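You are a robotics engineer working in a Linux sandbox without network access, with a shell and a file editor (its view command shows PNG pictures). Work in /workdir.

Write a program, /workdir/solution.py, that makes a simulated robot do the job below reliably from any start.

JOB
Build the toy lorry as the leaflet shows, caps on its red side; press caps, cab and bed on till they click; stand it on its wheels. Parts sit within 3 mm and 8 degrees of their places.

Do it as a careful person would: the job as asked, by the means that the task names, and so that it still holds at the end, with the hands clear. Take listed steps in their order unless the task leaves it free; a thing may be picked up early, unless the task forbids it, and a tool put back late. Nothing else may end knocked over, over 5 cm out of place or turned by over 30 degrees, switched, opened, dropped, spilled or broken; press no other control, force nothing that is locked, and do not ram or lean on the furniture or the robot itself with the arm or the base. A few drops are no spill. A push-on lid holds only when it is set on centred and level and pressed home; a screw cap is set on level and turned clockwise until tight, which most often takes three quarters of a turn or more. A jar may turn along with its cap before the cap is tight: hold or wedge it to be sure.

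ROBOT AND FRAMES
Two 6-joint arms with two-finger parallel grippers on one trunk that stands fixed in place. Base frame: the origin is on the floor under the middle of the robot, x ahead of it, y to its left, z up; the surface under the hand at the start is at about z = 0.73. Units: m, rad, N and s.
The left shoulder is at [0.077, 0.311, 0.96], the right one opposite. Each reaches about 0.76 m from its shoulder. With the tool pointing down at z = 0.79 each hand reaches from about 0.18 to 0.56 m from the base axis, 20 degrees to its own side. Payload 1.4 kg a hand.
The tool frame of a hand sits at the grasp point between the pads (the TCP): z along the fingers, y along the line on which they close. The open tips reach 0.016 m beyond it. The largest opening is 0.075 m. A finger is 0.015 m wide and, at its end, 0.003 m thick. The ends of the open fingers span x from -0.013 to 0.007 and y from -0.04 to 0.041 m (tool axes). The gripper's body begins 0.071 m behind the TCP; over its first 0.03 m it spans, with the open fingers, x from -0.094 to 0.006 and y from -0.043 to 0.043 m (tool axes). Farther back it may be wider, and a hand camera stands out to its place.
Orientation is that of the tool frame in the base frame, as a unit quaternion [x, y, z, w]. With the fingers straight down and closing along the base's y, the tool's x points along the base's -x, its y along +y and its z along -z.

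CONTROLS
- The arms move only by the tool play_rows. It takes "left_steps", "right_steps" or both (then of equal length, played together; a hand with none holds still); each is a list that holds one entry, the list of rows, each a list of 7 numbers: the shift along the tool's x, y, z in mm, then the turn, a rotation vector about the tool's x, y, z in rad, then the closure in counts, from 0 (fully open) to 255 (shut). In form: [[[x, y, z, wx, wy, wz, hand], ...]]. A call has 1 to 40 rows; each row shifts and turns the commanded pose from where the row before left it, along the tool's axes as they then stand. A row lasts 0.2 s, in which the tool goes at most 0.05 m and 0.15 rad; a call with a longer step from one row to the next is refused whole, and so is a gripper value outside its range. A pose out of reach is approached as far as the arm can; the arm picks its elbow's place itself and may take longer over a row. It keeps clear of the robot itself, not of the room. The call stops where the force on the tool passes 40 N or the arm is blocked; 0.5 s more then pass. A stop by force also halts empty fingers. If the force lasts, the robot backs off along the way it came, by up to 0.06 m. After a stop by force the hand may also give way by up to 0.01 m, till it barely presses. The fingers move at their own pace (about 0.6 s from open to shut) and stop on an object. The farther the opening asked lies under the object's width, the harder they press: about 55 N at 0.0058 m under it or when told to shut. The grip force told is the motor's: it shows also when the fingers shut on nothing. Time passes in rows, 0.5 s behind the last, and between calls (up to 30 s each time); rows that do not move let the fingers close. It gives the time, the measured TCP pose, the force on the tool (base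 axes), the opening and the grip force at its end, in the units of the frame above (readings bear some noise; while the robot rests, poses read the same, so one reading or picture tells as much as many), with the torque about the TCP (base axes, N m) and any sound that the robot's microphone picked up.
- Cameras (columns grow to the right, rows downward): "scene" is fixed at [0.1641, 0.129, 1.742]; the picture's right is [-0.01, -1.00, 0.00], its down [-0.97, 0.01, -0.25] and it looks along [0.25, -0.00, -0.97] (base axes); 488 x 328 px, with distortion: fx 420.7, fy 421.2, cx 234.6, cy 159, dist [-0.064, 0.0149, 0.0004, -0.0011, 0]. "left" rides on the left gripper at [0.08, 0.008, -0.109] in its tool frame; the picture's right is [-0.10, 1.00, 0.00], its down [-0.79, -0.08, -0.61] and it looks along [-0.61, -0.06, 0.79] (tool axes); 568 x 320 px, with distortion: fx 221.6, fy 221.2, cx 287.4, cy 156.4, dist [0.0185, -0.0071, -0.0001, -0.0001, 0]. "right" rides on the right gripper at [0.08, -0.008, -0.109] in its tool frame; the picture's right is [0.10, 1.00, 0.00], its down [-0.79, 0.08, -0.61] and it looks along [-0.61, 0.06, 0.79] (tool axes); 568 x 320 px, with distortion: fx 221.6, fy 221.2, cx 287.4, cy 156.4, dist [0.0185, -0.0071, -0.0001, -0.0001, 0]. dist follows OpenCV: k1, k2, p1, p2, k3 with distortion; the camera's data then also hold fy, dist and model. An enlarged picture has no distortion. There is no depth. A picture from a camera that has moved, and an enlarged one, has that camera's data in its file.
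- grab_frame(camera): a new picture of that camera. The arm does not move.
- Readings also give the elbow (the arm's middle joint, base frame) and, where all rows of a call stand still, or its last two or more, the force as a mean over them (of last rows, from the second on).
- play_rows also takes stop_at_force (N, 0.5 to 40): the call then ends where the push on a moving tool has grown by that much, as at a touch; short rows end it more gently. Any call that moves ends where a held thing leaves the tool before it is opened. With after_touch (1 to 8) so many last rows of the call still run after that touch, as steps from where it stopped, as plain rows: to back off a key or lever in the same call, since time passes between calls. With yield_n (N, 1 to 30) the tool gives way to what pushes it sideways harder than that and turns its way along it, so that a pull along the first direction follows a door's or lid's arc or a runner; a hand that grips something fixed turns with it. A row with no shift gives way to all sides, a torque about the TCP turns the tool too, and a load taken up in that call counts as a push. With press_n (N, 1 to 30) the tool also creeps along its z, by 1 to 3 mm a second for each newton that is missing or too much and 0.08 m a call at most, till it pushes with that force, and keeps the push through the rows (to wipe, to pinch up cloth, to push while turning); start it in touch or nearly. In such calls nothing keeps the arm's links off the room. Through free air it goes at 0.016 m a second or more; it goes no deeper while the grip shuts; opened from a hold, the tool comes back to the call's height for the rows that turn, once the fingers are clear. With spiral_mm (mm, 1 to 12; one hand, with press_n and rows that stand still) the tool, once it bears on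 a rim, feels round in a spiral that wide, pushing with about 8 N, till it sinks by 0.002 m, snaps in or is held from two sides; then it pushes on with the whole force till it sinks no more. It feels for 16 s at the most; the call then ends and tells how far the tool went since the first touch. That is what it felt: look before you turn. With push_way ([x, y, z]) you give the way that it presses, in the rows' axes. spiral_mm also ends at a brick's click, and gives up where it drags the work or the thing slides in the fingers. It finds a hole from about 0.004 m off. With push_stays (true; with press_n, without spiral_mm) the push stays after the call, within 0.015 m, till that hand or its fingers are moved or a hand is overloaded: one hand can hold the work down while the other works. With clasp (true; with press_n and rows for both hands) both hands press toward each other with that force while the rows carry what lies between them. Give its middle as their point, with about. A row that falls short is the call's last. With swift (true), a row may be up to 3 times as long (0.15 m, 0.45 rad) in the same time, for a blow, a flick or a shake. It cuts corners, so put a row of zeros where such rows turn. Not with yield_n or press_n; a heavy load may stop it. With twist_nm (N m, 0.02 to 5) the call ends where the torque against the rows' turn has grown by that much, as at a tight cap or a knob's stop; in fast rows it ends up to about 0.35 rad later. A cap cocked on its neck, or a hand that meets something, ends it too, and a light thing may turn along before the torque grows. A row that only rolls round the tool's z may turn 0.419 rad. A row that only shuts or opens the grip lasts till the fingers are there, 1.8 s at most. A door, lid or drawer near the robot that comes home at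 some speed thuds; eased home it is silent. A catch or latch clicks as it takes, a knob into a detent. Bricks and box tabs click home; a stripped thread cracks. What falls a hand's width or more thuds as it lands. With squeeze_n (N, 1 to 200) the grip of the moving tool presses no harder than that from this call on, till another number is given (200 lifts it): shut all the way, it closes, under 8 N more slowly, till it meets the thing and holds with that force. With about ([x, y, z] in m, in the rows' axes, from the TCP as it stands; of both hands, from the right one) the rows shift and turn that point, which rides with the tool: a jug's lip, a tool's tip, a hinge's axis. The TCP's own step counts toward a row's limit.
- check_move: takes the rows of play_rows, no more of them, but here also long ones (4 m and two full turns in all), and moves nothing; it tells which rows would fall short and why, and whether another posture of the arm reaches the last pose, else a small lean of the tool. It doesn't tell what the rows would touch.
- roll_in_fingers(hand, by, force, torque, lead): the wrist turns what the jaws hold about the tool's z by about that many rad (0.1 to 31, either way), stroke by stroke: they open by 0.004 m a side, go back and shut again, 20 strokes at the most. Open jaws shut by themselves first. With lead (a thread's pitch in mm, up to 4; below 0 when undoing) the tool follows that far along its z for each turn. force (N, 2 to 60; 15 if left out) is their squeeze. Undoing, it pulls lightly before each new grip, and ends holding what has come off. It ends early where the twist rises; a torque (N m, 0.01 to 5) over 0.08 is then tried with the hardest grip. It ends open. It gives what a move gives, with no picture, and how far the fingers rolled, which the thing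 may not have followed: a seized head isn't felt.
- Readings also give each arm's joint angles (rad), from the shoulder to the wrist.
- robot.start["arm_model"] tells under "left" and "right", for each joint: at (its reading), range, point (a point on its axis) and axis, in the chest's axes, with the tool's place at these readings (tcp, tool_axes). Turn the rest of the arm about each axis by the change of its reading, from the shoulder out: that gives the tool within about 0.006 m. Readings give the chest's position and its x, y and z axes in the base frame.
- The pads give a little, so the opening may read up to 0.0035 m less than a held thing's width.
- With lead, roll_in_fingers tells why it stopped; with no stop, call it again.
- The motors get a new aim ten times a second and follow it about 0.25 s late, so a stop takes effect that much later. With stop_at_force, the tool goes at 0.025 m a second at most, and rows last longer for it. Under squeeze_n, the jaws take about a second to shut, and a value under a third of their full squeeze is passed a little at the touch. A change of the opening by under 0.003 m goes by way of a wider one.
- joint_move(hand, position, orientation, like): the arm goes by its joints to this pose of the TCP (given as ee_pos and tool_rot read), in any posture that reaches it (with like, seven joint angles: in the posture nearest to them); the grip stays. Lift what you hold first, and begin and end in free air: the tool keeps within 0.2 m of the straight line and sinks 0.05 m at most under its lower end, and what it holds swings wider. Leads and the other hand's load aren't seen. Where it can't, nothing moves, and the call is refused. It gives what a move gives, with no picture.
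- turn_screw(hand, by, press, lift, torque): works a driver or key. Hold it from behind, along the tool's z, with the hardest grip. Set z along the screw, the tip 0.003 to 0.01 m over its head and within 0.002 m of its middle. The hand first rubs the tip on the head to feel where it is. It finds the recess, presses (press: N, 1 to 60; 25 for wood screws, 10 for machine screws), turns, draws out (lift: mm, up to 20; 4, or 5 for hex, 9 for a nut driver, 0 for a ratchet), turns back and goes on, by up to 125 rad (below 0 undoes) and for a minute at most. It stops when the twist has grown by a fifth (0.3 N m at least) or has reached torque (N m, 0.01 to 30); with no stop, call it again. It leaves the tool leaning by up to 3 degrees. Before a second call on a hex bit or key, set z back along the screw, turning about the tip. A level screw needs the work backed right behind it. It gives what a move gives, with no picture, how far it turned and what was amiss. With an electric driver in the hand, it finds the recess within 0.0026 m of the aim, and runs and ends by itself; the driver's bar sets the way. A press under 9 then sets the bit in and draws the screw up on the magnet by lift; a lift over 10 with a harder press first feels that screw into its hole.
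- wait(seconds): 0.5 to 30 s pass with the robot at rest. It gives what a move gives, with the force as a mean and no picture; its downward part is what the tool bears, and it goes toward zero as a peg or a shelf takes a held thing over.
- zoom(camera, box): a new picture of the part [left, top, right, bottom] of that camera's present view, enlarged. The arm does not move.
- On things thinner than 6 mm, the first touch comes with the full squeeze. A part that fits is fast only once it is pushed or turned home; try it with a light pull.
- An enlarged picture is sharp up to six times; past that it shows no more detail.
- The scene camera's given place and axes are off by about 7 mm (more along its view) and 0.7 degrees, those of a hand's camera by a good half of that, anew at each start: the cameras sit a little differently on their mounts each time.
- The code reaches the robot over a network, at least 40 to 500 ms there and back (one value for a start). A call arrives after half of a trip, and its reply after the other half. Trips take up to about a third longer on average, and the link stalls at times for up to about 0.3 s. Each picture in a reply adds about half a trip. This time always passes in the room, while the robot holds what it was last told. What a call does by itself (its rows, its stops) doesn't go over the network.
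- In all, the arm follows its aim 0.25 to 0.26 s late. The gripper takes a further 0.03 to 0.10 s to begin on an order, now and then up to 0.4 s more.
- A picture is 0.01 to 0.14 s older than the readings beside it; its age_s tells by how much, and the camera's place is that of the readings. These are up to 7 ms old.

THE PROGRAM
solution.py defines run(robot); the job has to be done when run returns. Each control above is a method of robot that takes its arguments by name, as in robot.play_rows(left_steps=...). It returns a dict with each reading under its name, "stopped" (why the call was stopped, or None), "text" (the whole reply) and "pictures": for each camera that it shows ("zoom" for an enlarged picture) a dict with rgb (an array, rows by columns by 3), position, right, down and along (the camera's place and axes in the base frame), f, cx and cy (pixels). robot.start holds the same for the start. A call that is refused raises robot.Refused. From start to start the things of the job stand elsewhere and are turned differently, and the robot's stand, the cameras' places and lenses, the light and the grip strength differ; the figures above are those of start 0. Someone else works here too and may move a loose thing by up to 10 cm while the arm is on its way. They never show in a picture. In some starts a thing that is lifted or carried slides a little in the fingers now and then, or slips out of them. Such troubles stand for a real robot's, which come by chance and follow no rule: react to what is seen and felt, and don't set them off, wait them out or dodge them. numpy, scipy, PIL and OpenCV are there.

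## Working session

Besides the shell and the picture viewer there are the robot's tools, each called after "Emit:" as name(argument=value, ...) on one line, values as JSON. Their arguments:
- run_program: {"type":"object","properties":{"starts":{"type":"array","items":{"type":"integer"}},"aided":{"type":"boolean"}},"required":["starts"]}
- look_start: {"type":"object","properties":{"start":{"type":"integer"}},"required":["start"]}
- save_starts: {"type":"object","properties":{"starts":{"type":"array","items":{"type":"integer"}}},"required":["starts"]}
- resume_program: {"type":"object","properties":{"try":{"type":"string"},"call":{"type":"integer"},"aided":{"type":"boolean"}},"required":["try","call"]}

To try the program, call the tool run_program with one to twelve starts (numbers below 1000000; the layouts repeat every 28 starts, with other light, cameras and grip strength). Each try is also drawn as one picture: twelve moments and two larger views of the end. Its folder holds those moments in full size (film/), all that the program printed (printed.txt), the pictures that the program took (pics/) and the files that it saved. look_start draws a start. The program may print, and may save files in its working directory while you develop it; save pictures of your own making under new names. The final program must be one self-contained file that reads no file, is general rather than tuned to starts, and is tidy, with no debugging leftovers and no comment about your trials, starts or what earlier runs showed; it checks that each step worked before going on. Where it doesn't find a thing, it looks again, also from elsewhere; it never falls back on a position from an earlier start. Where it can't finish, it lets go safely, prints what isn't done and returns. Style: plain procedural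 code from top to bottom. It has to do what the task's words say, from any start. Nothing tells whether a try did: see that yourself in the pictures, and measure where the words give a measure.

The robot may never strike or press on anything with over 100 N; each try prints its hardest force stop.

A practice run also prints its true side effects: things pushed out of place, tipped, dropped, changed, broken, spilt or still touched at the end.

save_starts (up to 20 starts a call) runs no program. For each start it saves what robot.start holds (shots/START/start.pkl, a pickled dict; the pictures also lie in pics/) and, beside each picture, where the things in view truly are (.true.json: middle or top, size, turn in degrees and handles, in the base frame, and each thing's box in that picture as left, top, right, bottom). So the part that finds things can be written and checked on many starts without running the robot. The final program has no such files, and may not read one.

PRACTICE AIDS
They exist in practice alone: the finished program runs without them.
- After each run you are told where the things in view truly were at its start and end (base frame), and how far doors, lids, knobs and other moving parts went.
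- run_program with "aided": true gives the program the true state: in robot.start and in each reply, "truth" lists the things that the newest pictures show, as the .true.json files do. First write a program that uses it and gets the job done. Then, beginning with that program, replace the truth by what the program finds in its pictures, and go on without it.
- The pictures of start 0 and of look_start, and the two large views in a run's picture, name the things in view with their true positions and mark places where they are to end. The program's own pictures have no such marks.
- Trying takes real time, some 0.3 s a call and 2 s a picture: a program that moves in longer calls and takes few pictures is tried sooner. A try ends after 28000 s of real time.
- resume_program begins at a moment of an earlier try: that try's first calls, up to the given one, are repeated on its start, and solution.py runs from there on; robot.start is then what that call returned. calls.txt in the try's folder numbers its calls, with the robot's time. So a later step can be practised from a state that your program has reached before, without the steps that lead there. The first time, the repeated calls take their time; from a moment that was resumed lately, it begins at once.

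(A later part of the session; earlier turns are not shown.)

```bash
cd /workdir; cat src/60_looking.py src/65_survey.py
```

```text
# ---------------------------------------------------------------- finding things

PLAINEST_FIRST = ("wheel", "jig", "cab", "bed", "chassis", "axle", "cap", "spacer")


def picture_pose(shot):
    return pose(shot["position"], Rotation.from_matrix(np.c_[shot["right"], shot["down"], shot["along"]]).as_matrix())


def picture(w, arm, about=None):
    """A view from the arm's camera, enlarged on the given points."""
    size = np.array(arm.lens["rgb"].shape[1::-1], float)
    corner, span = np.zeros(2), size
    if about is not None:
        seen = apply(inverse(camera_pose(arm)), about)
        uv = seen[:, :2] / np.maximum(seen[:, 2:], 0.01) * arm.lens["f"] + (arm.lens["cx"], arm.lens["cy"])
        low, high = np.clip(uv.min(0), 0, size), np.clip(uv.max(0), 0, size)
        span = size * np.clip(max((high - low + 24) / size), 0.2, 1)
        corner = np.clip((low + high - span) / 2, 0, size - span)
    box = np.r_[corner, np.minimum(corner + span, size)].round(1).tolist()
    reply = w.robot.zoom(camera=arm.hand, box=box)
    listen(w, reply)
    shot = reply["pictures"]["zoom"]
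    note_joints(w, arm, joint_angles(arm.hand, picture_pose(shot) @ inverse(arm.mount)))
    return Record(arm=arm, q=arm.q, rgb=(shot["rgb"] * arm.gains).astype(np.float32), f=shot["f"],
                  centre=np.array([shot["cx"], shot["cy"]]) - 0.5, opening=arm.opening)


def balance_colours(view):
    """Most of a view from above is grey: the table, the hand and the robot's stand."""
    rgb = view.rgb.reshape(-1, 3) + 1
    level = rgb.mean(1, keepdims=True)
    gains = 1 / np.median((rgb / level)[level[:, 0] > np.median(level)], 0)
    view.arm.gains = view.arm.gains * gains
    view.rgb *= gains


def best_fit(w, view, thing, starts, reach=None):
    """The best of the fits from several starting poses, fitted once more."""
    fits = [found for found in (fit(w, view, thing, start, reach) for start in starts) if found]
    return fit(w, view, thing, max(fits, key=lambda found: found.merit).pose, 4) if fits else None


def find_fingertips(w, view):
    """Learns from a view of the open fingers how the camera sits on the hand."""
    tips = add_thing(w, "fingertips", view.arm, np.eye(4), spread(0.3, 0.2))
    tips.shapes = [finger_slab(slices, side, view.opening, tone)
                   for side in (-1, 1) for slices, tone in ((FINGER[:3], "dark"), (FINGER[2:5], None))]
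    along = camera_pose(view.arm)[:3, 2]
    found = best_fit(w, view, tips, [shifted(where(tips), depth * MM * along) for depth in range(-21, 22, 7)], 45)
    good = found is not None and found.support > 0.7
    if good:
        accept(w, tips, found)
    drop_thing(w, tips)
    return good


def colour_masks(view):
    rgb = cv2.GaussianBlur(view.rgb, (0, 0), 0.6)
    red, yellow, level = tone_of("red", rgb), tone_of("yellow", rgb), rgb.mean(2)
    around = cv2.medianBlur(np.clip(level, 0, 255).astype(np.uint8), 41)
    wood = (red > 0.045) & (yellow > 0.02) & (yellow < 0.3)
    pale = cv2.blur(yellow - red, (3, 3)) > 0.04
    return {"wheel": yellow > 0.3, "cab": red + yellow < -0.14, "bed": yellow > 0.3, "chassis": wood & pale,
            "jig": wood & ~pale & (red < 0.22), "cap": red > 0.22, "spacer": (level < 0.62 * around) & (red < 0.12)}


def hull_in_picture(view, points):
    return cv2.convexHull(pixels(view, points).astype(np.float32))


def covered_by(view, things):
    """The pixels that these things and the hand itself take up."""
    mask = np.zeros(view.rgb.shape[:2], np.uint8)
    to_camera = inverse(camera_pose(view.arm))
    for T, shapes in [(where(view.arm), gripper_shapes(view.opening))] + [(where(t), t.shapes) for t in things]:
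        for points in (apply(to_camera @ T, s.points) for s in shapes):
            if points[:, 2].min() > 0.005:
                cv2.fillConvexPoly(mask, np.rint(hull_in_picture(view, points)).astype(np.int32), 1)
    return cv2.dilate(mask, np.ones((5, 5))) > 0


def resting(kind, R):
    """The pose on the table, with its middle over the origin, of a part that is turned by R."""
    points = np.vstack([s.points for s in SHAPES[kind] if s.tone]) @ R.T
    return pose(np.r_[-(points.max(0) + points.min(0))[:2] / 2, -points[:, 2].min()], R)


def coloured_points(kind):
    """The corners of that part of a thing which shows in its colour mask."""
    return np.vstack([s.points for s in SHAPES[kind][kind == "wheel":] if s.tone])


def guesses(view, kind, blob, rests):
    """Poses at which a part of this kind would look like the blob (a convex hull in the picture), best first."""
    to_camera, area = inverse(camera_pose(view.arm)), cv2.contourArea(blob)
    points, found = coloured_points(kind), []

    def under_middle(hull, level):
        m = cv2.moments(hull)
        return on_level(view, (m["m10"] / m["m00"], m["m01"] / m["m00"]), level) * (1, 1, 0)

    for rest in (shifted(rest, TABLE_Z * UP) for rest in rests):
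        level = apply(rest, points)[:, 2].mean()
        middle = under_middle(blob, level)
        for yaw in [0] if kind in ROUND and abs(rest[2, 2]) > 0.9 else np.arange(0, 360, 10) * DEG:
            T = pose(middle, turn_z(yaw)) @ rest
            if apply(to_camera @ T, points)[:, 2].min() < 0.02:
                break
            hull = hull_in_picture(view, apply(to_camera @ T, points))
            if not 0.3 < area / cv2.contourArea(hull) < 3:
                break
            T = shifted(T, middle - under_middle(hull, level))
            hull = hull_in_picture(view, apply(to_camera @ T, points))
            shared = cv2.intersectConvexConvex(hull, blob)[0]
            found.append((shared / (area + cv2.contourArea(hull) - shared), T))
    return [T for overlap, T in sorted(found, key=lambda guess: -guess[0]) if overlap > 0.5]


def blobs(w, view, mask, farthest):
    """Convex hulls of the patches in the mask that may be something on the open table."""
    to_camera = inverse(camera_pose(view.arm))
    screens = [s.planes @ inverse(to_camera @ where(t)) for t in w.things if t.kind in ("stand", "leaflet")
               for s in t.shapes if s.planes is not None]
    grey = abs(tone_of("wood", view.rgb)) < 0.07
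    for contour in cv2.findContours(mask.astype(np.uint8), cv2.RETR_EXTERNAL, cv2.CHAIN_APPROX_SIMPLE)[0]:
        corners = contour.reshape(-1, 1, 2) + np.array([(-0.5, 0), (0.5, 0), (0, -0.5), (0, 0.5)])
        hull = cv2.convexHull(corners.reshape(-1, 2).astype(np.float32))
        x, y, wide, high = cv2.boundingRect(contour)
        place = on_level(view, [(x + wide / 2, y + high / 2)], TABLE_Z)
        if (7 < cv2.contourArea(hull) < 1.8 * mask[y:y + high, x:x + wide].sum()
                and place[0, 0] > 0.1 and norm(place[0, :2]) < farthest
                and grey[max(y - 8, 0):y + high + 8, max(x - 8, 0):x + wide + 8].mean() > 0.15
                and not any(crossed(apply(to_camera, place), planes)[0] for planes in screens)):
            yield hull


def is_good(found, support=0.65):
    return found is not None and found.support > support and found.surprise < 5


def measure(w, view, thing):
    """Fits a known thing where it should be. True if it is there."""
    found = fit(w, view, thing)
    if found is None or (found.share < 0.3 and (thing.kind != "chassis" or found.count < 16)):
        return False
    if not is_good(found):
        found = fit(w, view, thing, found.pose, 5) or found
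    if thing.parent.kind == "arm" and (found.support < 0.85 or found.surprise > 3):
        found = after_slide(w, view, thing, found)
    if thing.kind in ("cab", "chassis") and thing.parent is w.table and not children(w, thing):
        found = facing_right_way(w, view, thing, found)
    if is_good(found):
        accept(w, thing, found)
    return is_good(found)


def after_slide(w, view, thing, found):
    """Tries whether a held thing has slid in the fingers, and gives the fit that holds."""
    before = w.P.copy()
    loosen(w, thing, spread((4, 0.3, 4), (1, 10, 1)))
    slid = best_fit(w, view, thing, [where(thing) @ pose(R=turn_y(a * DEG)) for a in (0, -8, 8)])
    if is_good(slid) and (found.surprise > 3 or slid.support > found.support + 0.1):
        return slid
    w.P = before
    return found


def stripe_seen(view, T):
    """Above zero where the red stripe shows on a chassis at the pose T, below zero where it should but doesn't."""
    M = inverse(camera_pose(view.arm)) @ T
    points = apply(M, [(x, -CHASSIS_WIDTH / 2, AXLE_HEIGHT) for x in np.linspace(-35 * MM, 35 * MM, 15)])
    high = 12 * MM * view.f * (M[:3, 1] @ points[7]) / norm(points[7])**2
    if high < 2.5 or points[:, 2].min() < 0.01:
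        return 0
    uv = pixels(view, points)
    rgb = colours(view, uv[None])[0]
    return np.sign(tone_of("red", rgb) - 0.2)[in_view(view, uv, 2) & (tone_of("wood", rgb) > 0.12)].sum()


def facing_right_way(w, view, thing, found):
    """Weighs which end is the front, turns the thing round if it is the other one, and gives the fit that holds."""
    half_turn = pose(R=turn_z(np.pi))
    thing.T = thing.T @ half_turn
    other = fit(w, view, thing, found.pose @ half_turn, 5)
    if other and (is_good(found) or is_good(other)):
        stripe = stripe_seen(view, found.pose) - stripe_seen(view, other.pose)
        thing.direction += found.merit - other.merit if thing.kind == "cab" else stripe
    if thing.direction < 0:
        thing.direction = -thing.direction
        return other
    thing.T = thing.T @ half_turn
    return found


def is_gone(w, view, thing, mask):
    """Whether the thing's place is in plain view and shows hardly any of its colour."""
    M = inverse(camera_pose(view.arm)) @ where(thing)
    if outline(view, thing, M, solids_in_view(w, view, thing))[3] < 0.7:
        return False
    hull = hull_in_picture(view, apply(M, coloured_points(thing.kind)))
    place = cv2.fillConvexPoly(np.zeros(mask.shape, np.uint8), np.rint(hull).astype(np.int32), 1)
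    near = cv2.dilate(place, np.ones((7, 7))) > 0
    return place.sum() > 25 and mask[near].sum() < 0.2 * place.sum()


def take_in(w, view, kind, starts, unseen):
    """Fits a part to a blob: a known one that may be there, or else a new one. Gives the thing, or None."""
    on_table = inverse(where(w.table)) @ starts[0]
    thing = add_thing(w, kind, w.table, on_table, lying_spread(kind, on_table))
    found = best_fit(w, view, thing, starts, 8)
    if found is not None:
        thing.T = nudged(thing.T, difference(found.pose, where(thing)) * (lying_spread(kind, on_table) > 10 * MM))
        found = fit(w, view, thing, found.pose, 4)
    if not is_good(found, 0.72) or found.share < 0.6 or (kind == "spacer" and found.contrast < 0.55):
        drop_thing(w, thing)
        return None
    thing.shapes = []
    for known in [other for other in loose(w, kind) if other in unseen]:
        apart = norm(found.pose[:2, 3] - where(known)[:2, 3])
        again = fit(w, view, known, pose(found.pose[:3, 3], where(known)[:3, :3]), 8) if apart < 0.06 else None
        if is_good(again):
            accept(w, known, again)
            drop_thing(w, thing)
            return known
        if apart < WIDTH[kind] and not children(w, known):
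            thing.seen = known.seen
            drop_thing(w, known)
    thing.shapes = SHAPES[kind]
    found = fit(w, view, thing, found.pose, 4) or found
    accept(w, thing, found)
    return thing


def measure_all(w, view):
    """Measures the known things in a view, the held and the plainest first, and gives those that are there."""
    note_joints(w, view.arm, view.q)
    things = [thing for kind in PLAINEST_FIRST for thing in w.things if thing.kind == kind]
    return [thing for thing in sorted(things, key=lambda t: t.parent is not view.arm) if measure(w, view, thing)]


def notice(w, view, kinds=PARTS, farthest=0.92):
    """Measures the known things in a view and takes in the parts that no known thing explains."""
    seen = measure_all(w, view)
    unseen = [t for t in children(w, w.table) if t.kind in PLAINEST_FIRST and t not in seen and not children(w, t)]
    masks = colour_masks(view)
    for kind in kinds:
        present = [t for t in w.things if t.kind in PLAINEST_FIRST and t not in unseen]
        for blob in blobs(w, view, masks[kind] & ~covered_by(view, present), farthest):
            starts = guesses(view, kind, blob, w.rests[kind])[:4]
            thing = starts and take_in(w, view, kind, starts, unseen)
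            unseen = [other for other in unseen if other is not thing]
    for thing in unseen:
        if thing.kind in PARTS and thing in loose(w, thing.kind) and is_gone(w, view, thing, masks[thing.kind]):
            thing.missed += 1
            if thing.missed >= min(thing.seen, 2):
                w.last_seen[thing.kind] = where(thing)[:2, 3]
                drop_thing(w, thing)


def find_leaflet(w, views):
    """The leaflet stands behind the jig: tries its light sheet at all places there."""
    edges = [(x, 0, 0, 1) for x in range(-200, 201, 25)] + [(side * 210, y, -side, 0) for side in (-1, 1)
                                                           for y in range(20, 200, 25)]
    pairs = np.array([[(x + k * dx, y + k * dy, 0) for k in (9, -9)] for x, y, dx, dy in edges]) * MM
    behind = where(w.jig) @ pose(R=turn_z(0 if where(w.jig)[:2, 1] @ where(w.jig)[:2, 3] > 0 else np.pi))
    places = [behind @ pose((x * MM, y * MM, 0), turn_z(yaw * DEG) @ turn_x(LEAFLET_SLOPE))
              for x in range(-240, 241, 15) for y in range(40, 280, 8) for yaw in range(-15, 16, 3)]
    points = np.array([apply(T, pairs) for T in places], np.float32)
    score = np.zeros(len(places))
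    for view in views:
        note_joints(w, view.arm, view.q)
        light = np.where(covered_by(view, []), np.nan, tone_of("light", view.rgb)).astype(np.float32)
        seen = apply(inverse(camera_pose(view.arm)).astype(np.float32), points).reshape(len(places), -1, 3)
        uv = np.where(seen[..., 2:] > 0.02, pixels(view, seen), -9).astype(np.float32)
        level = cv2.remap(light, uv, None, cv2.INTER_NEAREST, borderValue=np.nan)
        score += np.nansum(np.clip(level[:, ::2] - level[:, 1::2], -0.15, 0.15), 1)
    add_thing(w, "leaflet", w.table, inverse(where(w.table)) @ places[score.argmax()], spread(0, 0))


def read_survey(w, views):
    """Finds the big parts first, which shows where the jig and the leaflet are, and then all the rest."""
    for view in views:
        notice(w, view, ("wheel", "cab", "bed", "chassis", "jig"), farthest=0.75)
    jigs = sorted(loose(w, "jig"), key=lambda thing: thing.seen)
    if not jigs:
        return False
    w.jig = jigs.pop()
    for thing in jigs:
        drop_thing(w, thing)
    w.axles = [add_thing(w, "axle", w.jig, pose((x, 0, JIG_TOP)), spread((0.3, 0.3, 0.1), (0.2, 0.2, 0)))
               for x in (-AXLE_X, AXLE_X)]
    find_leaflet(w, views)
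    for view in views:
        notice(w, view)
    return True


# ---------------------------------------------------------------- looking round

NEAR_LOOK, FAR_LOOK = (0.1, 1.8, 1.42), (0.55, 1.15, 1.42)
FIRST_LOOKS = [(12, NEAR_LOOK, 0), (-22, NEAR_LOOK, 0)] + [(swing, FAR_LOOK, 0) for swing in (-55, -28, -2, 24)]
FURTHER_LOOKS = [(swing, FAR_LOOK, roll) for swing in (-42, -15, 12) for roll in (-80, 80)] + [
    (swing, NEAR_LOOK, roll) for swing in (-45, 0, 40) for roll in (-70, 70)]


def look_posture(arm, look):
    swing, reach, roll = look
    return np.r_[swing * DEG * OUTWARD[arm.hand], reach, 0, roll * DEG]


def call_on(w, arm):
    """Parks the other arm, so that this one has the table to itself."""
    for other in w.arms.values():
        if other is not arm:
            park(w, other)
    w.busy = arm


def look_from(w, arm, look):
    call_on(w, arm)
    set_opening(w, arm, 0)
    travel(w, arm, look_posture(arm, look))


def looks_toward(w, spot):
    """All looks of both arms, those first that have this spot of the table near the middle of the picture."""
    def off_middle(option):
        arm, look = option
        seen = apply(inverse(tool_pose(arm.hand, look_posture(arm, look)) @ arm.mount), (*spot, TABLE_Z))
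        return norm(seen[:2] + (0, 0.15 * seen[2])) + 0.3 * abs(seen[2] - 0.25) + 0.05 * (arm is not w.busy)

    return sorted(itertools.product(w.arms.values(), FIRST_LOOKS + FURTHER_LOOKS), key=off_middle)


def look_for(w, thing):
    """Whether the thing shows where it should be, seen from where the hand is or else from elsewhere."""
    for option in [None] + looks_toward(w, where(thing)[:2, 3])[:3]:
        if option:
            look_from(w, *option)
        if thing in measure_all(w, picture(w, w.busy, corners_of(thing, where(thing)))):
            return True
    return False


def found_parts(w, kind):
    """The loose parts of a kind; of the cab and the chassis it has to be sure which end is the front."""
    return [thing for thing in loose(w, kind) if kind not in ("cab", "chassis") or thing.direction > 12]


def search(w, kind, count):
    """Looks over the table until so many parts of the kind are found, first where one was last seen."""
    for arm, look in looks_toward(w, w.last_seen[kind]):
        if len(found_parts(w, kind)) >= count:
            return
        look_from(w, arm, look)
        notice(w, picture(w, arm))
        around = np.array([(x, y, 0) for x in (-0.1, 0.1) for y in (-0.1, 0.1)]) + (*w.last_seen[kind], TABLE_Z)
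        notice(w, picture(w, arm, around))


def find(w, kind):
    for thing in loose(w, kind):
        w.last_seen[kind] = where(thing)[:2, 3]
    search(w, kind, 1)
    if not loose(w, kind):
        raise Setback(f"no {kind} is to be seen")
    return loose(w, kind)


def learn_camera(w, arm):
    """Finds the camera's colour cast, and its seat from a look at the open fingers."""
    tips = np.array([(7, y, z) for y in (-55, 55) for z in (24, -30)]) * MM
    set_opening(w, arm, FULL_OPENING)
    for look in FIRST_LOOKS:
        travel(w, arm, look_posture(arm, look))
        balance_colours(picture(w, arm))
        if find_fingertips(w, picture(w, arm, apply(where(arm), tips))):
            return
    raise Setback(f"the {arm.hand} camera does not show the fingers")


def survey(w):
    """Looks over the whole table with both hands and finds the jig and the parts."""
    views = []
    for arm in w.arms.values():
        call_on(w, arm)
        learn_camera(w, arm)
    for looks in (FIRST_LOOKS, FURTHER_LOOKS):
        for arm in sorted(w.arms.values(), key=lambda arm: arm is not w.busy):
            for look in looks:
                look_from(w, arm, look)
                views.append(picture(w, arm))
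        if read_survey(w, views):
            kit = [thing for thing in children(w, w.table) if thing.seen > 2]
            w.bench = ConvexHull(np.vstack([corners_of(thing, where(thing)) for thing in kit])[:, :2]).equations
            for kind, count in PARTS.items():
                search(w, kind, count)
            return
    raise Setback("the jig is not to be seen")
```

```bash
cd /workdir; cat src/70_planning.py src/80_handling.py
```

```text
# ---------------------------------------------------------------- choosing a grip and a posture
# A place lists the poses on its parent at which a part may end, each with a cost. From `rise` above
# them the part is clear of the axle or the pegs; it may be let go up to `slide` above them.

FINGER_ENDS = np.array([(7, 0, 16), (-4.9, 0, 16), (-9, 0, 7)]) * MM
BEST_UP = leaning((0, 0, 0), 0, 15 * DEG)[2, :3]
SPARE_OPENING, RELEASE_OPENING = 18 * MM, 10 * MM
LOOK_HEIGHT = 35 * MM
LEANS = [*range(-180, 180, 10), 45, 53.5, 58]
WEAK_GRIP = 8


def turns(kind):
    """The turns about its own z that leave a part looking the same."""
    step = 15 if kind in ROUND else 180 if kind == "bed" else 360
    return [pose(R=turn_z(angle * DEG)) for angle in range(0, 360, step)]


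def symmetries(kind):
    over = pose((0, 0, HEIGHT[kind]), turn_x(np.pi))
    return turns(kind) + [turn @ over for turn in turns(kind) if kind in ("wheel", "spacer")]


def pinches(kind):
    """Frames on a part along whose y the fingers can close, each with the width there and a cost.

    The weak ones, near an edge, serve to fetch a part that lies at the end of the arm's reach."""
    width, across, upright = WIDTH[kind] / MM, turn_z(np.pi / 2), np.eye(3)
    if kind in ROUND:
        listed = [((0, 0, 7), upright, width, 0), ((2 + 0.28 * width, 0, 7), upright, width, WEAK_GRIP)]
    elif kind == "chassis":
        listed = [((x, 0, 11), upright, width, min((x / 12)**2, WEAK_GRIP)) for x in (0, -15, 15, -60, 60)]
    elif kind == "cab":
        listed = [((0, 0, 27), upright, width, 0), ((0, 0, 20), across, 60, 3)]
        listed += [(at, upright, width, WEAK_GRIP) for at in ((-24, 0, 42), (24, 0, 22))]
    else:
        listed = [((x, 0, 21), upright, width, abs(x) / 6) for x in (0, -36, 36)]
        listed += [((x, 25, 26), upright, 4, WEAK_GRIP) for x in (-30, 0, 30)]
        listed += [((48, y, 26), across, 4, WEAK_GRIP) for y in (-6, 6)]
    return [(pose(np.multiply(at, MM), R), width * MM, cost) for at, R, width, cost in listed]


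def grips(thing):
    """Ways to hold a thing as it lies, from above or from the side: the tool's pose on it, the width, and a cost."""
    up, found = where(thing)[2, :3].round(), []
    floor = (corners_of(thing, np.eye(4)) @ up).min() + (3.5 if thing.kind == "cap" else 2.5) * MM
    for (frame, width, cost), side, lean in itertools.product(pinches(thing.kind), (0, np.pi), LEANS):
        T = frame @ leaning((0, 0, 0), side, lean * DEG) @ pose(-PINCH)
        if T[:3, 2] @ up < -0.45:
            low = (apply(T, FINGER_ENDS) @ up).min()
            found.append(Record(T=shifted(T, max(floor - low, 0) * up), width=width, cost=cost))
        elif abs(T[:3, 1] @ up) > 0.9 and thing.kind == "chassis" and abs(np.cos(lean * DEG)) > 0.4:
            found.append(Record(T=T, width=width, cost=cost))
    return found


def is_level(T):
    return T[2, 2] > -0.3


def way_out(T, rise):
    """Two steps from the tool pose T: one that draws the fingers clear, and one to where the hand can look from."""
    if is_level(T):
        return np.array([-20 * MM * T[:3, 2], -35 * MM * T[:3, 2] + 80 * MM * UP])
    return np.outer([rise, rise + LOOK_HEIGHT], UP)


def height_of(thing):
    return np.ptp(corners_of(thing, where(thing))[:, 2])


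def strain(arm, T):
    """A cost that grows as a joint nears its end; endless where the arm cannot reach T."""
    q = joint_angles(arm.hand, T)
    read = q - arm.x[OFFSET]
    room = np.minimum(np.minimum(q, read) - JOINT_LOW, JOINT_HIGH - np.maximum(q, read)) - [0, 0, 0, 0, 0.12, 0]
    return np.inf if room.min() < 0.03 else np.sum(0.12 / room)


def crowding(scene, arm, T, on_tool):
    """A cost that grows as the arm at T comes near things; endless where it may touch them."""
    free = freedom(scene, arm_spheres(arm.hand, joint_angles(arm.hand, T), on_tool))
    return np.inf if free.min() < 0.35 else 15 * np.sum(np.maximum(1 - free, 0)**2)


def best_stance(arm, scene, on_tool, options, rise, slide=None):
    """The cheapest of these (cost, tool pose, item) to come in to. A part that is put has a slide."""
    def path_crowding(stance):
        steps = list(np.outer(np.linspace(stance.low, rise + LOOK_HEIGHT, 2 + int(rise / (25 * MM))), UP))
        if is_level(stance.T):
            steps = steps[:1 if slide is None else None] + list(steps[0] + way_out(stance.T, rise))
        worst = 0
        for T in (shifted(stance.T, step) for step in steps):
            if worst < np.inf:
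                worst = max(worst, crowding(scene, arm, T, on_tool) + strain(arm, T) / 2)
        return worst

    stances = []
    for cost, T, item in options:
        cost += 8 * norm(T[2, :3] - BEST_UP)**2 + strain(arm, shifted(T, (rise + LOOK_HEIGHT) * UP)) / 4
        for low in np.arange(0, (slide or 0) + MM, 6 * MM) if cost < np.inf else ():
            stances.append((cost + low / (15 * MM) + strain(arm, shifted(T, low * UP)) / 4, Record(T=T, item=item, low=low)))
    return cheapest(stances, path_crowding)


def wide_enough(width, spare):
    return min(width + spare, FULL_OPENING)


def plan_pick(arm, thing, grip, scene):
    """The cost of taking the thing with this grip, and the stance, whose item is the thing's turn that suits best."""
    T = where(thing)
    options = [(0, T @ turn @ grip.T, turn) for turn in symmetries(thing.kind) if T[2, :3] @ turn[:3, :3] @ T[2, :3] > 0.97]
    on_tool = hand_spheres(round(wide_enough(grip.width, SPARE_OPENING) / MM))
    return best_stance(arm, scene, on_tool, options, height_of(thing))


def plan_put(arm, place, grip, scene):
    """The cost of bringing a part held with this grip to the place, and the stance, whose item is its pose there."""
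    frame = where(place.parent)
    on_tool = hand_spheres(round(wide_enough(grip.width, RELEASE_OPENING) / MM))
    options = [(cost, frame @ T @ grip.T, T) for cost, T in place.poses]
    return best_stance(arm, scene, on_tool, options, place.rise, place.slide)


def scene_at(w, arm, thing, without=()):
    return obstacles(w, arm, ROOM_TO_WORK, [base_of(w, thing)], without)


def ways_to_take(w, thing, any_grip, without=()):
    """Each arm with each grip on the thing, and what that costs."""
    found = []
    for arm in w.arms.values():
        scene = scene_at(w, arm, thing, without)
        for grip in grips(thing):
            if any_grip or grip.cost < WEAK_GRIP:
                cost = grip.cost + 0.7 * (arm is not w.busy) + w.variety * w.dice.random()
                found.append((cost + plan_pick(arm, thing, grip, scene)[0], (arm, grip)))
    return found


def plan_move(w, thing, place, without=(), like=None):
    """The cheapest way for one arm to take the thing to the place, as if the things in `without` were gone."""
    scenes = {arm: obstacles(w, arm, ROOM_TO_WORK, [base_of(w, place.parent)], [thing, *without])
              for arm in w.arms.values()}
    if like:
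        ways = [(plan_pick(like.arm, thing, like.grip, scene_at(w, like.arm, thing, without))[0], (like.arm, like.grip))]
    else:
        ways = ways_to_take(w, thing, place.parent is w.table, without)
    cost, way = cheapest(ways, lambda way: plan_put(way[0], place, way[1], scenes[way[0]])[0])
    arm, grip = way or (None, None)
    return Record(cost=cost, thing=thing, place=place, arm=arm, grip=grip)


# ---------------------------------------------------------------- the places of the parts

MIDDLE = (0.38, 0)
STOPS = (MIDDLE, (0.38, 0.22), (0.38, -0.22))


def place_on_axle(kind, axle, height):
    rise = AXLE_LENGTH - height
    return Record(kind=kind, parent=axle, poses=[(0, pose((0, 0, height)) @ turn) for turn in turns(kind)],
                  rise=rise, slide=0 if kind == "cap" else np.clip(rise - 25 * MM, 0, 42 * MM), clicks=kind == "cap")


def place_for_chassis(jig, height):
    red_side_up = pose((0, -AXLE_HEIGHT, JIG_TOP + height + CHASSIS_WIDTH / 2), turn_x(-np.pi / 2))
    return Record(kind="chassis", parent=jig, poses=[(0, pose(R=turn_z(a)) @ red_side_up) for a in (0, np.pi)],
                  rise=AXLE_LENGTH - height, slide=30 * MM, clicks=False)


def place_on_deck(kind, chassis):
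    poses = [(0, pose((ON_DECK_X[kind], 0, CHASSIS_DECK)) @ turn) for turn in turns(kind)]
    return Record(kind=kind, parent=chassis, poses=poses, rise=PEG_LENGTH, slide=0, clicks=True)


def place_on_table(w, thing, spots):
    poses = [(cost, T @ turn) for cost, T in spots if cost < np.inf for turn in turns(thing.kind)]
    return Record(kind=thing.kind, parent=w.table, poses=poses, rise=10 * MM, slide=0, clicks=False)


def free_spots(w, thing, rests, around):
    """For each rest and turn, the best free pose near the point `around` on the part of the table where the kit lay."""
    scene = obstacles(w, w.busy, 70 * MM, [w.table], [thing])
    points, found = load_spheres(w, thing, np.eye(4))[:, :3], []
    grid = [(20 * norm(np.subtract(spot, around)), spot)
            for spot in itertools.product(np.arange(0.2, 0.7, 0.025), np.arange(-0.4, 0.41, 0.025))]
    for rest in rests:
        for yaw in range(0, 360, 360 if thing.kind in ROUND and abs(rest[2, 2]) > 0.9 else 30):
            T = pose(R=turn_z(yaw * DEG)) @ rest

            def lack_of_room(spot):
                spheres = np.pad(apply(T, points) + (*spot, TABLE_Z), ((0, 0), (0, 1)))
                if (spheres[:, :2] @ w.bench[:, :2].T + w.bench[:, 2]).max() > 10 * MM:
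                    return np.inf
                free = freedom(scene, spheres)[1:].min()
                return 12 * max(1 - free, 0)**2 if free > 0.15 else np.inf

            cost, spot = cheapest(grid, lack_of_room)
            if spot is not None:
                found.append((cost, shifted(T, (*spot, 0))))
    return found


# ---------------------------------------------------------------- choosing the next move

EASY, HARD, DETOUR = 25, 45, 8


def cost_of(move):
    return move.cost


def plan_stop(w, thing, rests, later, without=()):
    """The cheapest move of the thing to a free spot on the table; later() gives the cost of what is to follow."""
    moves, now = [], (thing.parent, thing.T)
    for around in STOPS:
        spots = []
        for cost, T in free_spots(w, thing, rests, around):
            thing.parent, thing.T = w.table, T
            spots.append((cost + later(), T))
            thing.parent, thing.T = now
        moves.append(plan_move(w, thing, place_on_table(w, thing, spots), without))
        if moves[-1].cost < HARD:
            break
    return min(moves, key=cost_of)


def plan_route(w, things, place, without):
    """The first move on the cheapest route of one of these things to the place: straight, or by way of the table."""
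    options = [(20 * norm(where(thing)[:2, 3] - where(place.parent)[:2, 3]) + 5 * thing.failures, thing)
               for thing in things]
    straight = functools.lru_cache(None)(lambda thing: plan_move(w, thing, place, without))
    best = straight(cheapest(options, lambda thing: straight(thing).cost)[1] or things[0])
    for _, thing in sorted(options, key=lambda option: option[0]):
        if best.cost > (EASY if best.place is place else HARD):
            stop = plan_stop(w, thing, w.rests[thing.kind][:1],
                             lambda: DETOUR + plan_move(w, thing, place, without).cost, without)
            best = min(best, stop, key=cost_of)
    return best


def cost_when_built(w, thing):
    """What it would cost to take the thing with the whole stack on the jig."""
    stack = add_thing(w, "stack", w.jig, np.eye(4), spread(0, 0))
    costs = [cost for cost, _ in ways_to_take(w, thing, False)]
    drop_thing(w, stack)
    return min(costs)


def next_move(w, things, plan):
    """The move that plan(without) gives; where other loose parts are in its way, one that clears a part away."""
    move = plan([])
    others = [thing for kind in PARTS for thing in loose(w, kind) if thing not in things and not children(w, thing)]
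    if move.cost < HARD or not others:
        return move
    wanted = plan(others)

    def cost_with(other):
        return plan_move(w, wanted.thing, wanted.place, [t for t in others if t is not other], wanted).cost

    if wanted.cost + 2 * DETOUR < move.cost:
        blocker = max(others, key=cost_with)
        aside = plan_stop(w, blocker, w.rests[blocker.kind][:1], lambda: cost_with(blocker) - wanted.cost)
        return aside if aside.cost < np.inf else move
    return move


# ---------------------------------------------------------------- taking and putting

SEARCH = np.array([0, 0, 1.5, -1.5, 3, -3]) * MM
PRESSES = (7, 11, 16, 22)
AXLE_TIPS_Z = TABLE_Z + JIG_TOP + AXLE_LENGTH
SEATED, ROLLED = spread(0.3, (0.5, 0.5, 0)), spread((4, 4, 0), (0, 0, 1))


def stand_off(w, arm, T):
    """Travels to the pose from which the hand goes in and to which it comes back, and looks round."""
    travel(w, arm, joint_angles(arm.hand, T))
    arm.way_back = [T]
    notice(w, picture(w, arm))


def back_out(w, arm):
    glide(w, arm, *arm.way_back)
    arm.way_back = []


def need_room(arm, scene, T, opening):
    if strain(arm, T) + crowding(scene, arm, T, hand_spheres(round(opening / MM))) == np.inf:
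        raise Setback("the hand has no room to go in")


def come_in(w, arm, aim, about, steps):
    """Brings the tool to each of these steps away from aim() and looks from there. Gives what it saw last."""
    for step in steps:
        glide(w, arm, shifted(aim(), step))
        seen = measure_all(w, picture(w, arm, about()))
    return seen


def settle(w, arm, goal, tolerance):
    """Corrects the tool's pose until it is at the goal. The height counts half."""
    for _ in range(4):
        if norm(difference(goal, where(arm)) * (1, 1, 0.5, 0.03, 0.03, 0.04)) > tolerance:
            glide(w, arm, goal)


def take_hold(w, arm, thing, grip):
    """Shuts the fingers, which centre the thing and turn it square to them."""
    set_opening(w, arm, 0)
    if not 0.9 * grip.width - 2.5 * MM < arm.opening < grip.width + 2 * MM:
        thing.failures += 1
        loosen(w, thing, lying_spread(thing.kind, where(thing)) / 10)
        raise Setback(f"the fingers missed the {thing.kind}")
    hand_over(w, thing, arm)
    loosen(w, thing, spread((0.3, 10, 0.3), (10, 0.7, 10)))
    bound = [1, 3, 5]
    weight = np.diag(spread(0.2, 0.3)[bound]**-2)
    miss = difference(inverse(grip.T), thing.T)[bound]
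    learn(w, np.eye(len(w.P))[rows_of(w, thing)[bound]], weight, weight @ miss)
    arm.width = grip.width


def pick(w, arm, thing, grip):
    def aim():
        return where(thing) @ grip.T

    def about():
        return corners_of(thing, where(thing))

    call_on(w, arm)
    _, stance = plan_pick(arm, thing, grip, scene_at(w, arm, thing))
    thing.T = thing.T @ stance.item
    clear, far = way_out(aim(), height_of(thing))
    lift = norm(clear)
    if base_of(w, thing) is w.jig and not children(w, thing):
        lift = AXLE_TIPS_Z - about()[:, 2].min()
    set_opening(w, arm, wide_enough(grip.width, SPARE_OPENING))
    stand_off(w, arm, shifted(aim(), far))
    if thing not in w.things or thing not in measure_all(w, picture(w, arm, about())):
        lose(w, thing, "is not where it was")
    need_room(arm, scene_at(w, arm, thing), aim(), arm.opening)
    come_in(w, arm, aim, about, [(clear + far) / 2, clear] if is_level(aim()) else [clear])
    arm.way_back.insert(0, shifted(aim(), clear))
    seen = come_in(w, arm, aim, about, [5 * MM * clear / norm(clear)])
    settle(w, arm, aim(), 1.5 * MM)
    if thing not in seen + measure_all(w, picture(w, arm, about())):
        lose(w, thing, "does not show between the fingers")
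    settle(w, arm, aim(), 2.2 * MM)
    take_hold(w, arm, thing, grip)
    arm.way_back = [shifted(where(arm), (lift + 15 * MM) * UP)]
    back_out(w, arm)
    measure_all(w, picture(w, arm, about()))


def height_above(arm, T):
    return where(arm)[2, 3] - T[2, 3]


def has_clicked(w):
    return "snap" in w.heard or "click" in w.heard


def press_home(w, arm, forces):
    """Presses harder and harder until there is a click."""
    for force in forces:
        if not has_clicked(w):
            push_down(w, arm, force)
    push_down(w, arm, 0)
    return has_clicked(w)


def need_lorry(w, place, seen):
    """The lorry rolls easily: where it is along its length shows by its wheels and caps."""
    if place.parent.kind == "chassis" and not any(thing.kind in ROUND and thing.parent is place.parent for thing in seen):
        lose(w, place.parent, "is not where it stood")


def enter(w, arm, aim, about, place):
    """Lowers the held part onto the axle or the pegs. If it bears on their ends, tries again close by."""
    for offset in SEARCH:
        seen = come_in(w, arm, aim, about, np.outer(place.rise + np.array([11, 5]) * MM, UP))
        need_lorry(w, place, seen)
        if children(w, arm)[0] not in seen:
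            continue
        sight = camera_pose(arm)[:3, 2] * (1, 1, 0)
        goal = shifted(aim(), offset * sight / norm(sight))
        settle(w, arm, shifted(goal, (place.rise + 4 * MM) * UP), 1.2 * MM)
        glide(w, arm, *[shifted(goal, (place.rise - depth) * UP) for depth in (-MM, min(1.5 * place.rise, 16 * MM))])
        depth = place.rise - height_above(arm, aim())
        is_on = press_home(w, arm, PRESSES if depth > 3.5 * MM else PRESSES[:1]) if place.clicks else depth > 7 * MM
        if place.parent.kind == "chassis":
            loosen(w, place.parent, ROLLED)
        if is_on:
            return
    raise Setback(f"the {place.kind} does not go on")


def put(w, arm, thing, place):
    def aim():
        return where(place.parent) @ stance.item @ inverse(thing.T)

    def about():
        return np.vstack([corners_of(thing, T) for T in (where(thing), where(place.parent) @ stance.item)])

    base, opening = base_of(w, place.parent), wide_enough(arm.width, RELEASE_OPENING)
    held = Record(T=inverse(thing.T), width=arm.width)
    _, stance = plan_put(arm, place, held, obstacles(w, arm, ROOM_TO_WORK, [base]))
    if stance is None:
        raise Setback(f"the {thing.kind} lies badly in the fingers")
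    stand_off(w, arm, shifted(aim(), (place.rise + LOOK_HEIGHT) * UP))
    seen = measure_all(w, picture(w, arm, about()))
    seen += come_in(w, arm, aim, about, [(place.rise + 22 * MM) * UP])
    need_lorry(w, place, seen)
    need_room(arm, obstacles(w, arm, ROOM_TO_WORK, [base]), shifted(aim(), stance.low * UP), opening)
    if base is w.table:
        come_in(w, arm, aim, about, [place.rise * UP])
        glide(w, arm, shifted(aim(), -4 * MM * UP))
    else:
        w.heard, w.brought = "", stance.item
        enter(w, arm, aim, about, place)
        if not place.clicks:
            glide(w, arm, shifted(aim(), stance.low * UP))
    push_down(w, arm, 0)
    seat(w, thing, place.parent, stance.item, spread((4, 4, 0.3), (0.3, 0.3, 3)) if base is w.table else SEATED)
    arm.way_back = [shifted(where(arm), step) for step in way_out(where(arm), max(place.rise - stance.low, height_of(thing)))]
    set_opening(w, arm, opening)
    back_out(w, arm)


def free_hand(w):
    """After a setback: takes the hand back out the way it came, and puts what it holds on the table."""
    arm = w.busy
    if arm.way_back:
        push_down(w, arm, 0)
        if not children(w, arm):
            set_opening(w, arm, wide_enough(arm.opening, RELEASE_OPENING))
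        back_out(w, arm)
    for thing in children(w, arm):
        w.brought = None
        spots = [(cost + 10 * (1 - T[2, 2]), T)
                 for around in STOPS for cost, T in free_spots(w, thing, w.rests[thing.kind], around)]
        put(w, arm, thing, place_on_table(w, thing, spots))
```

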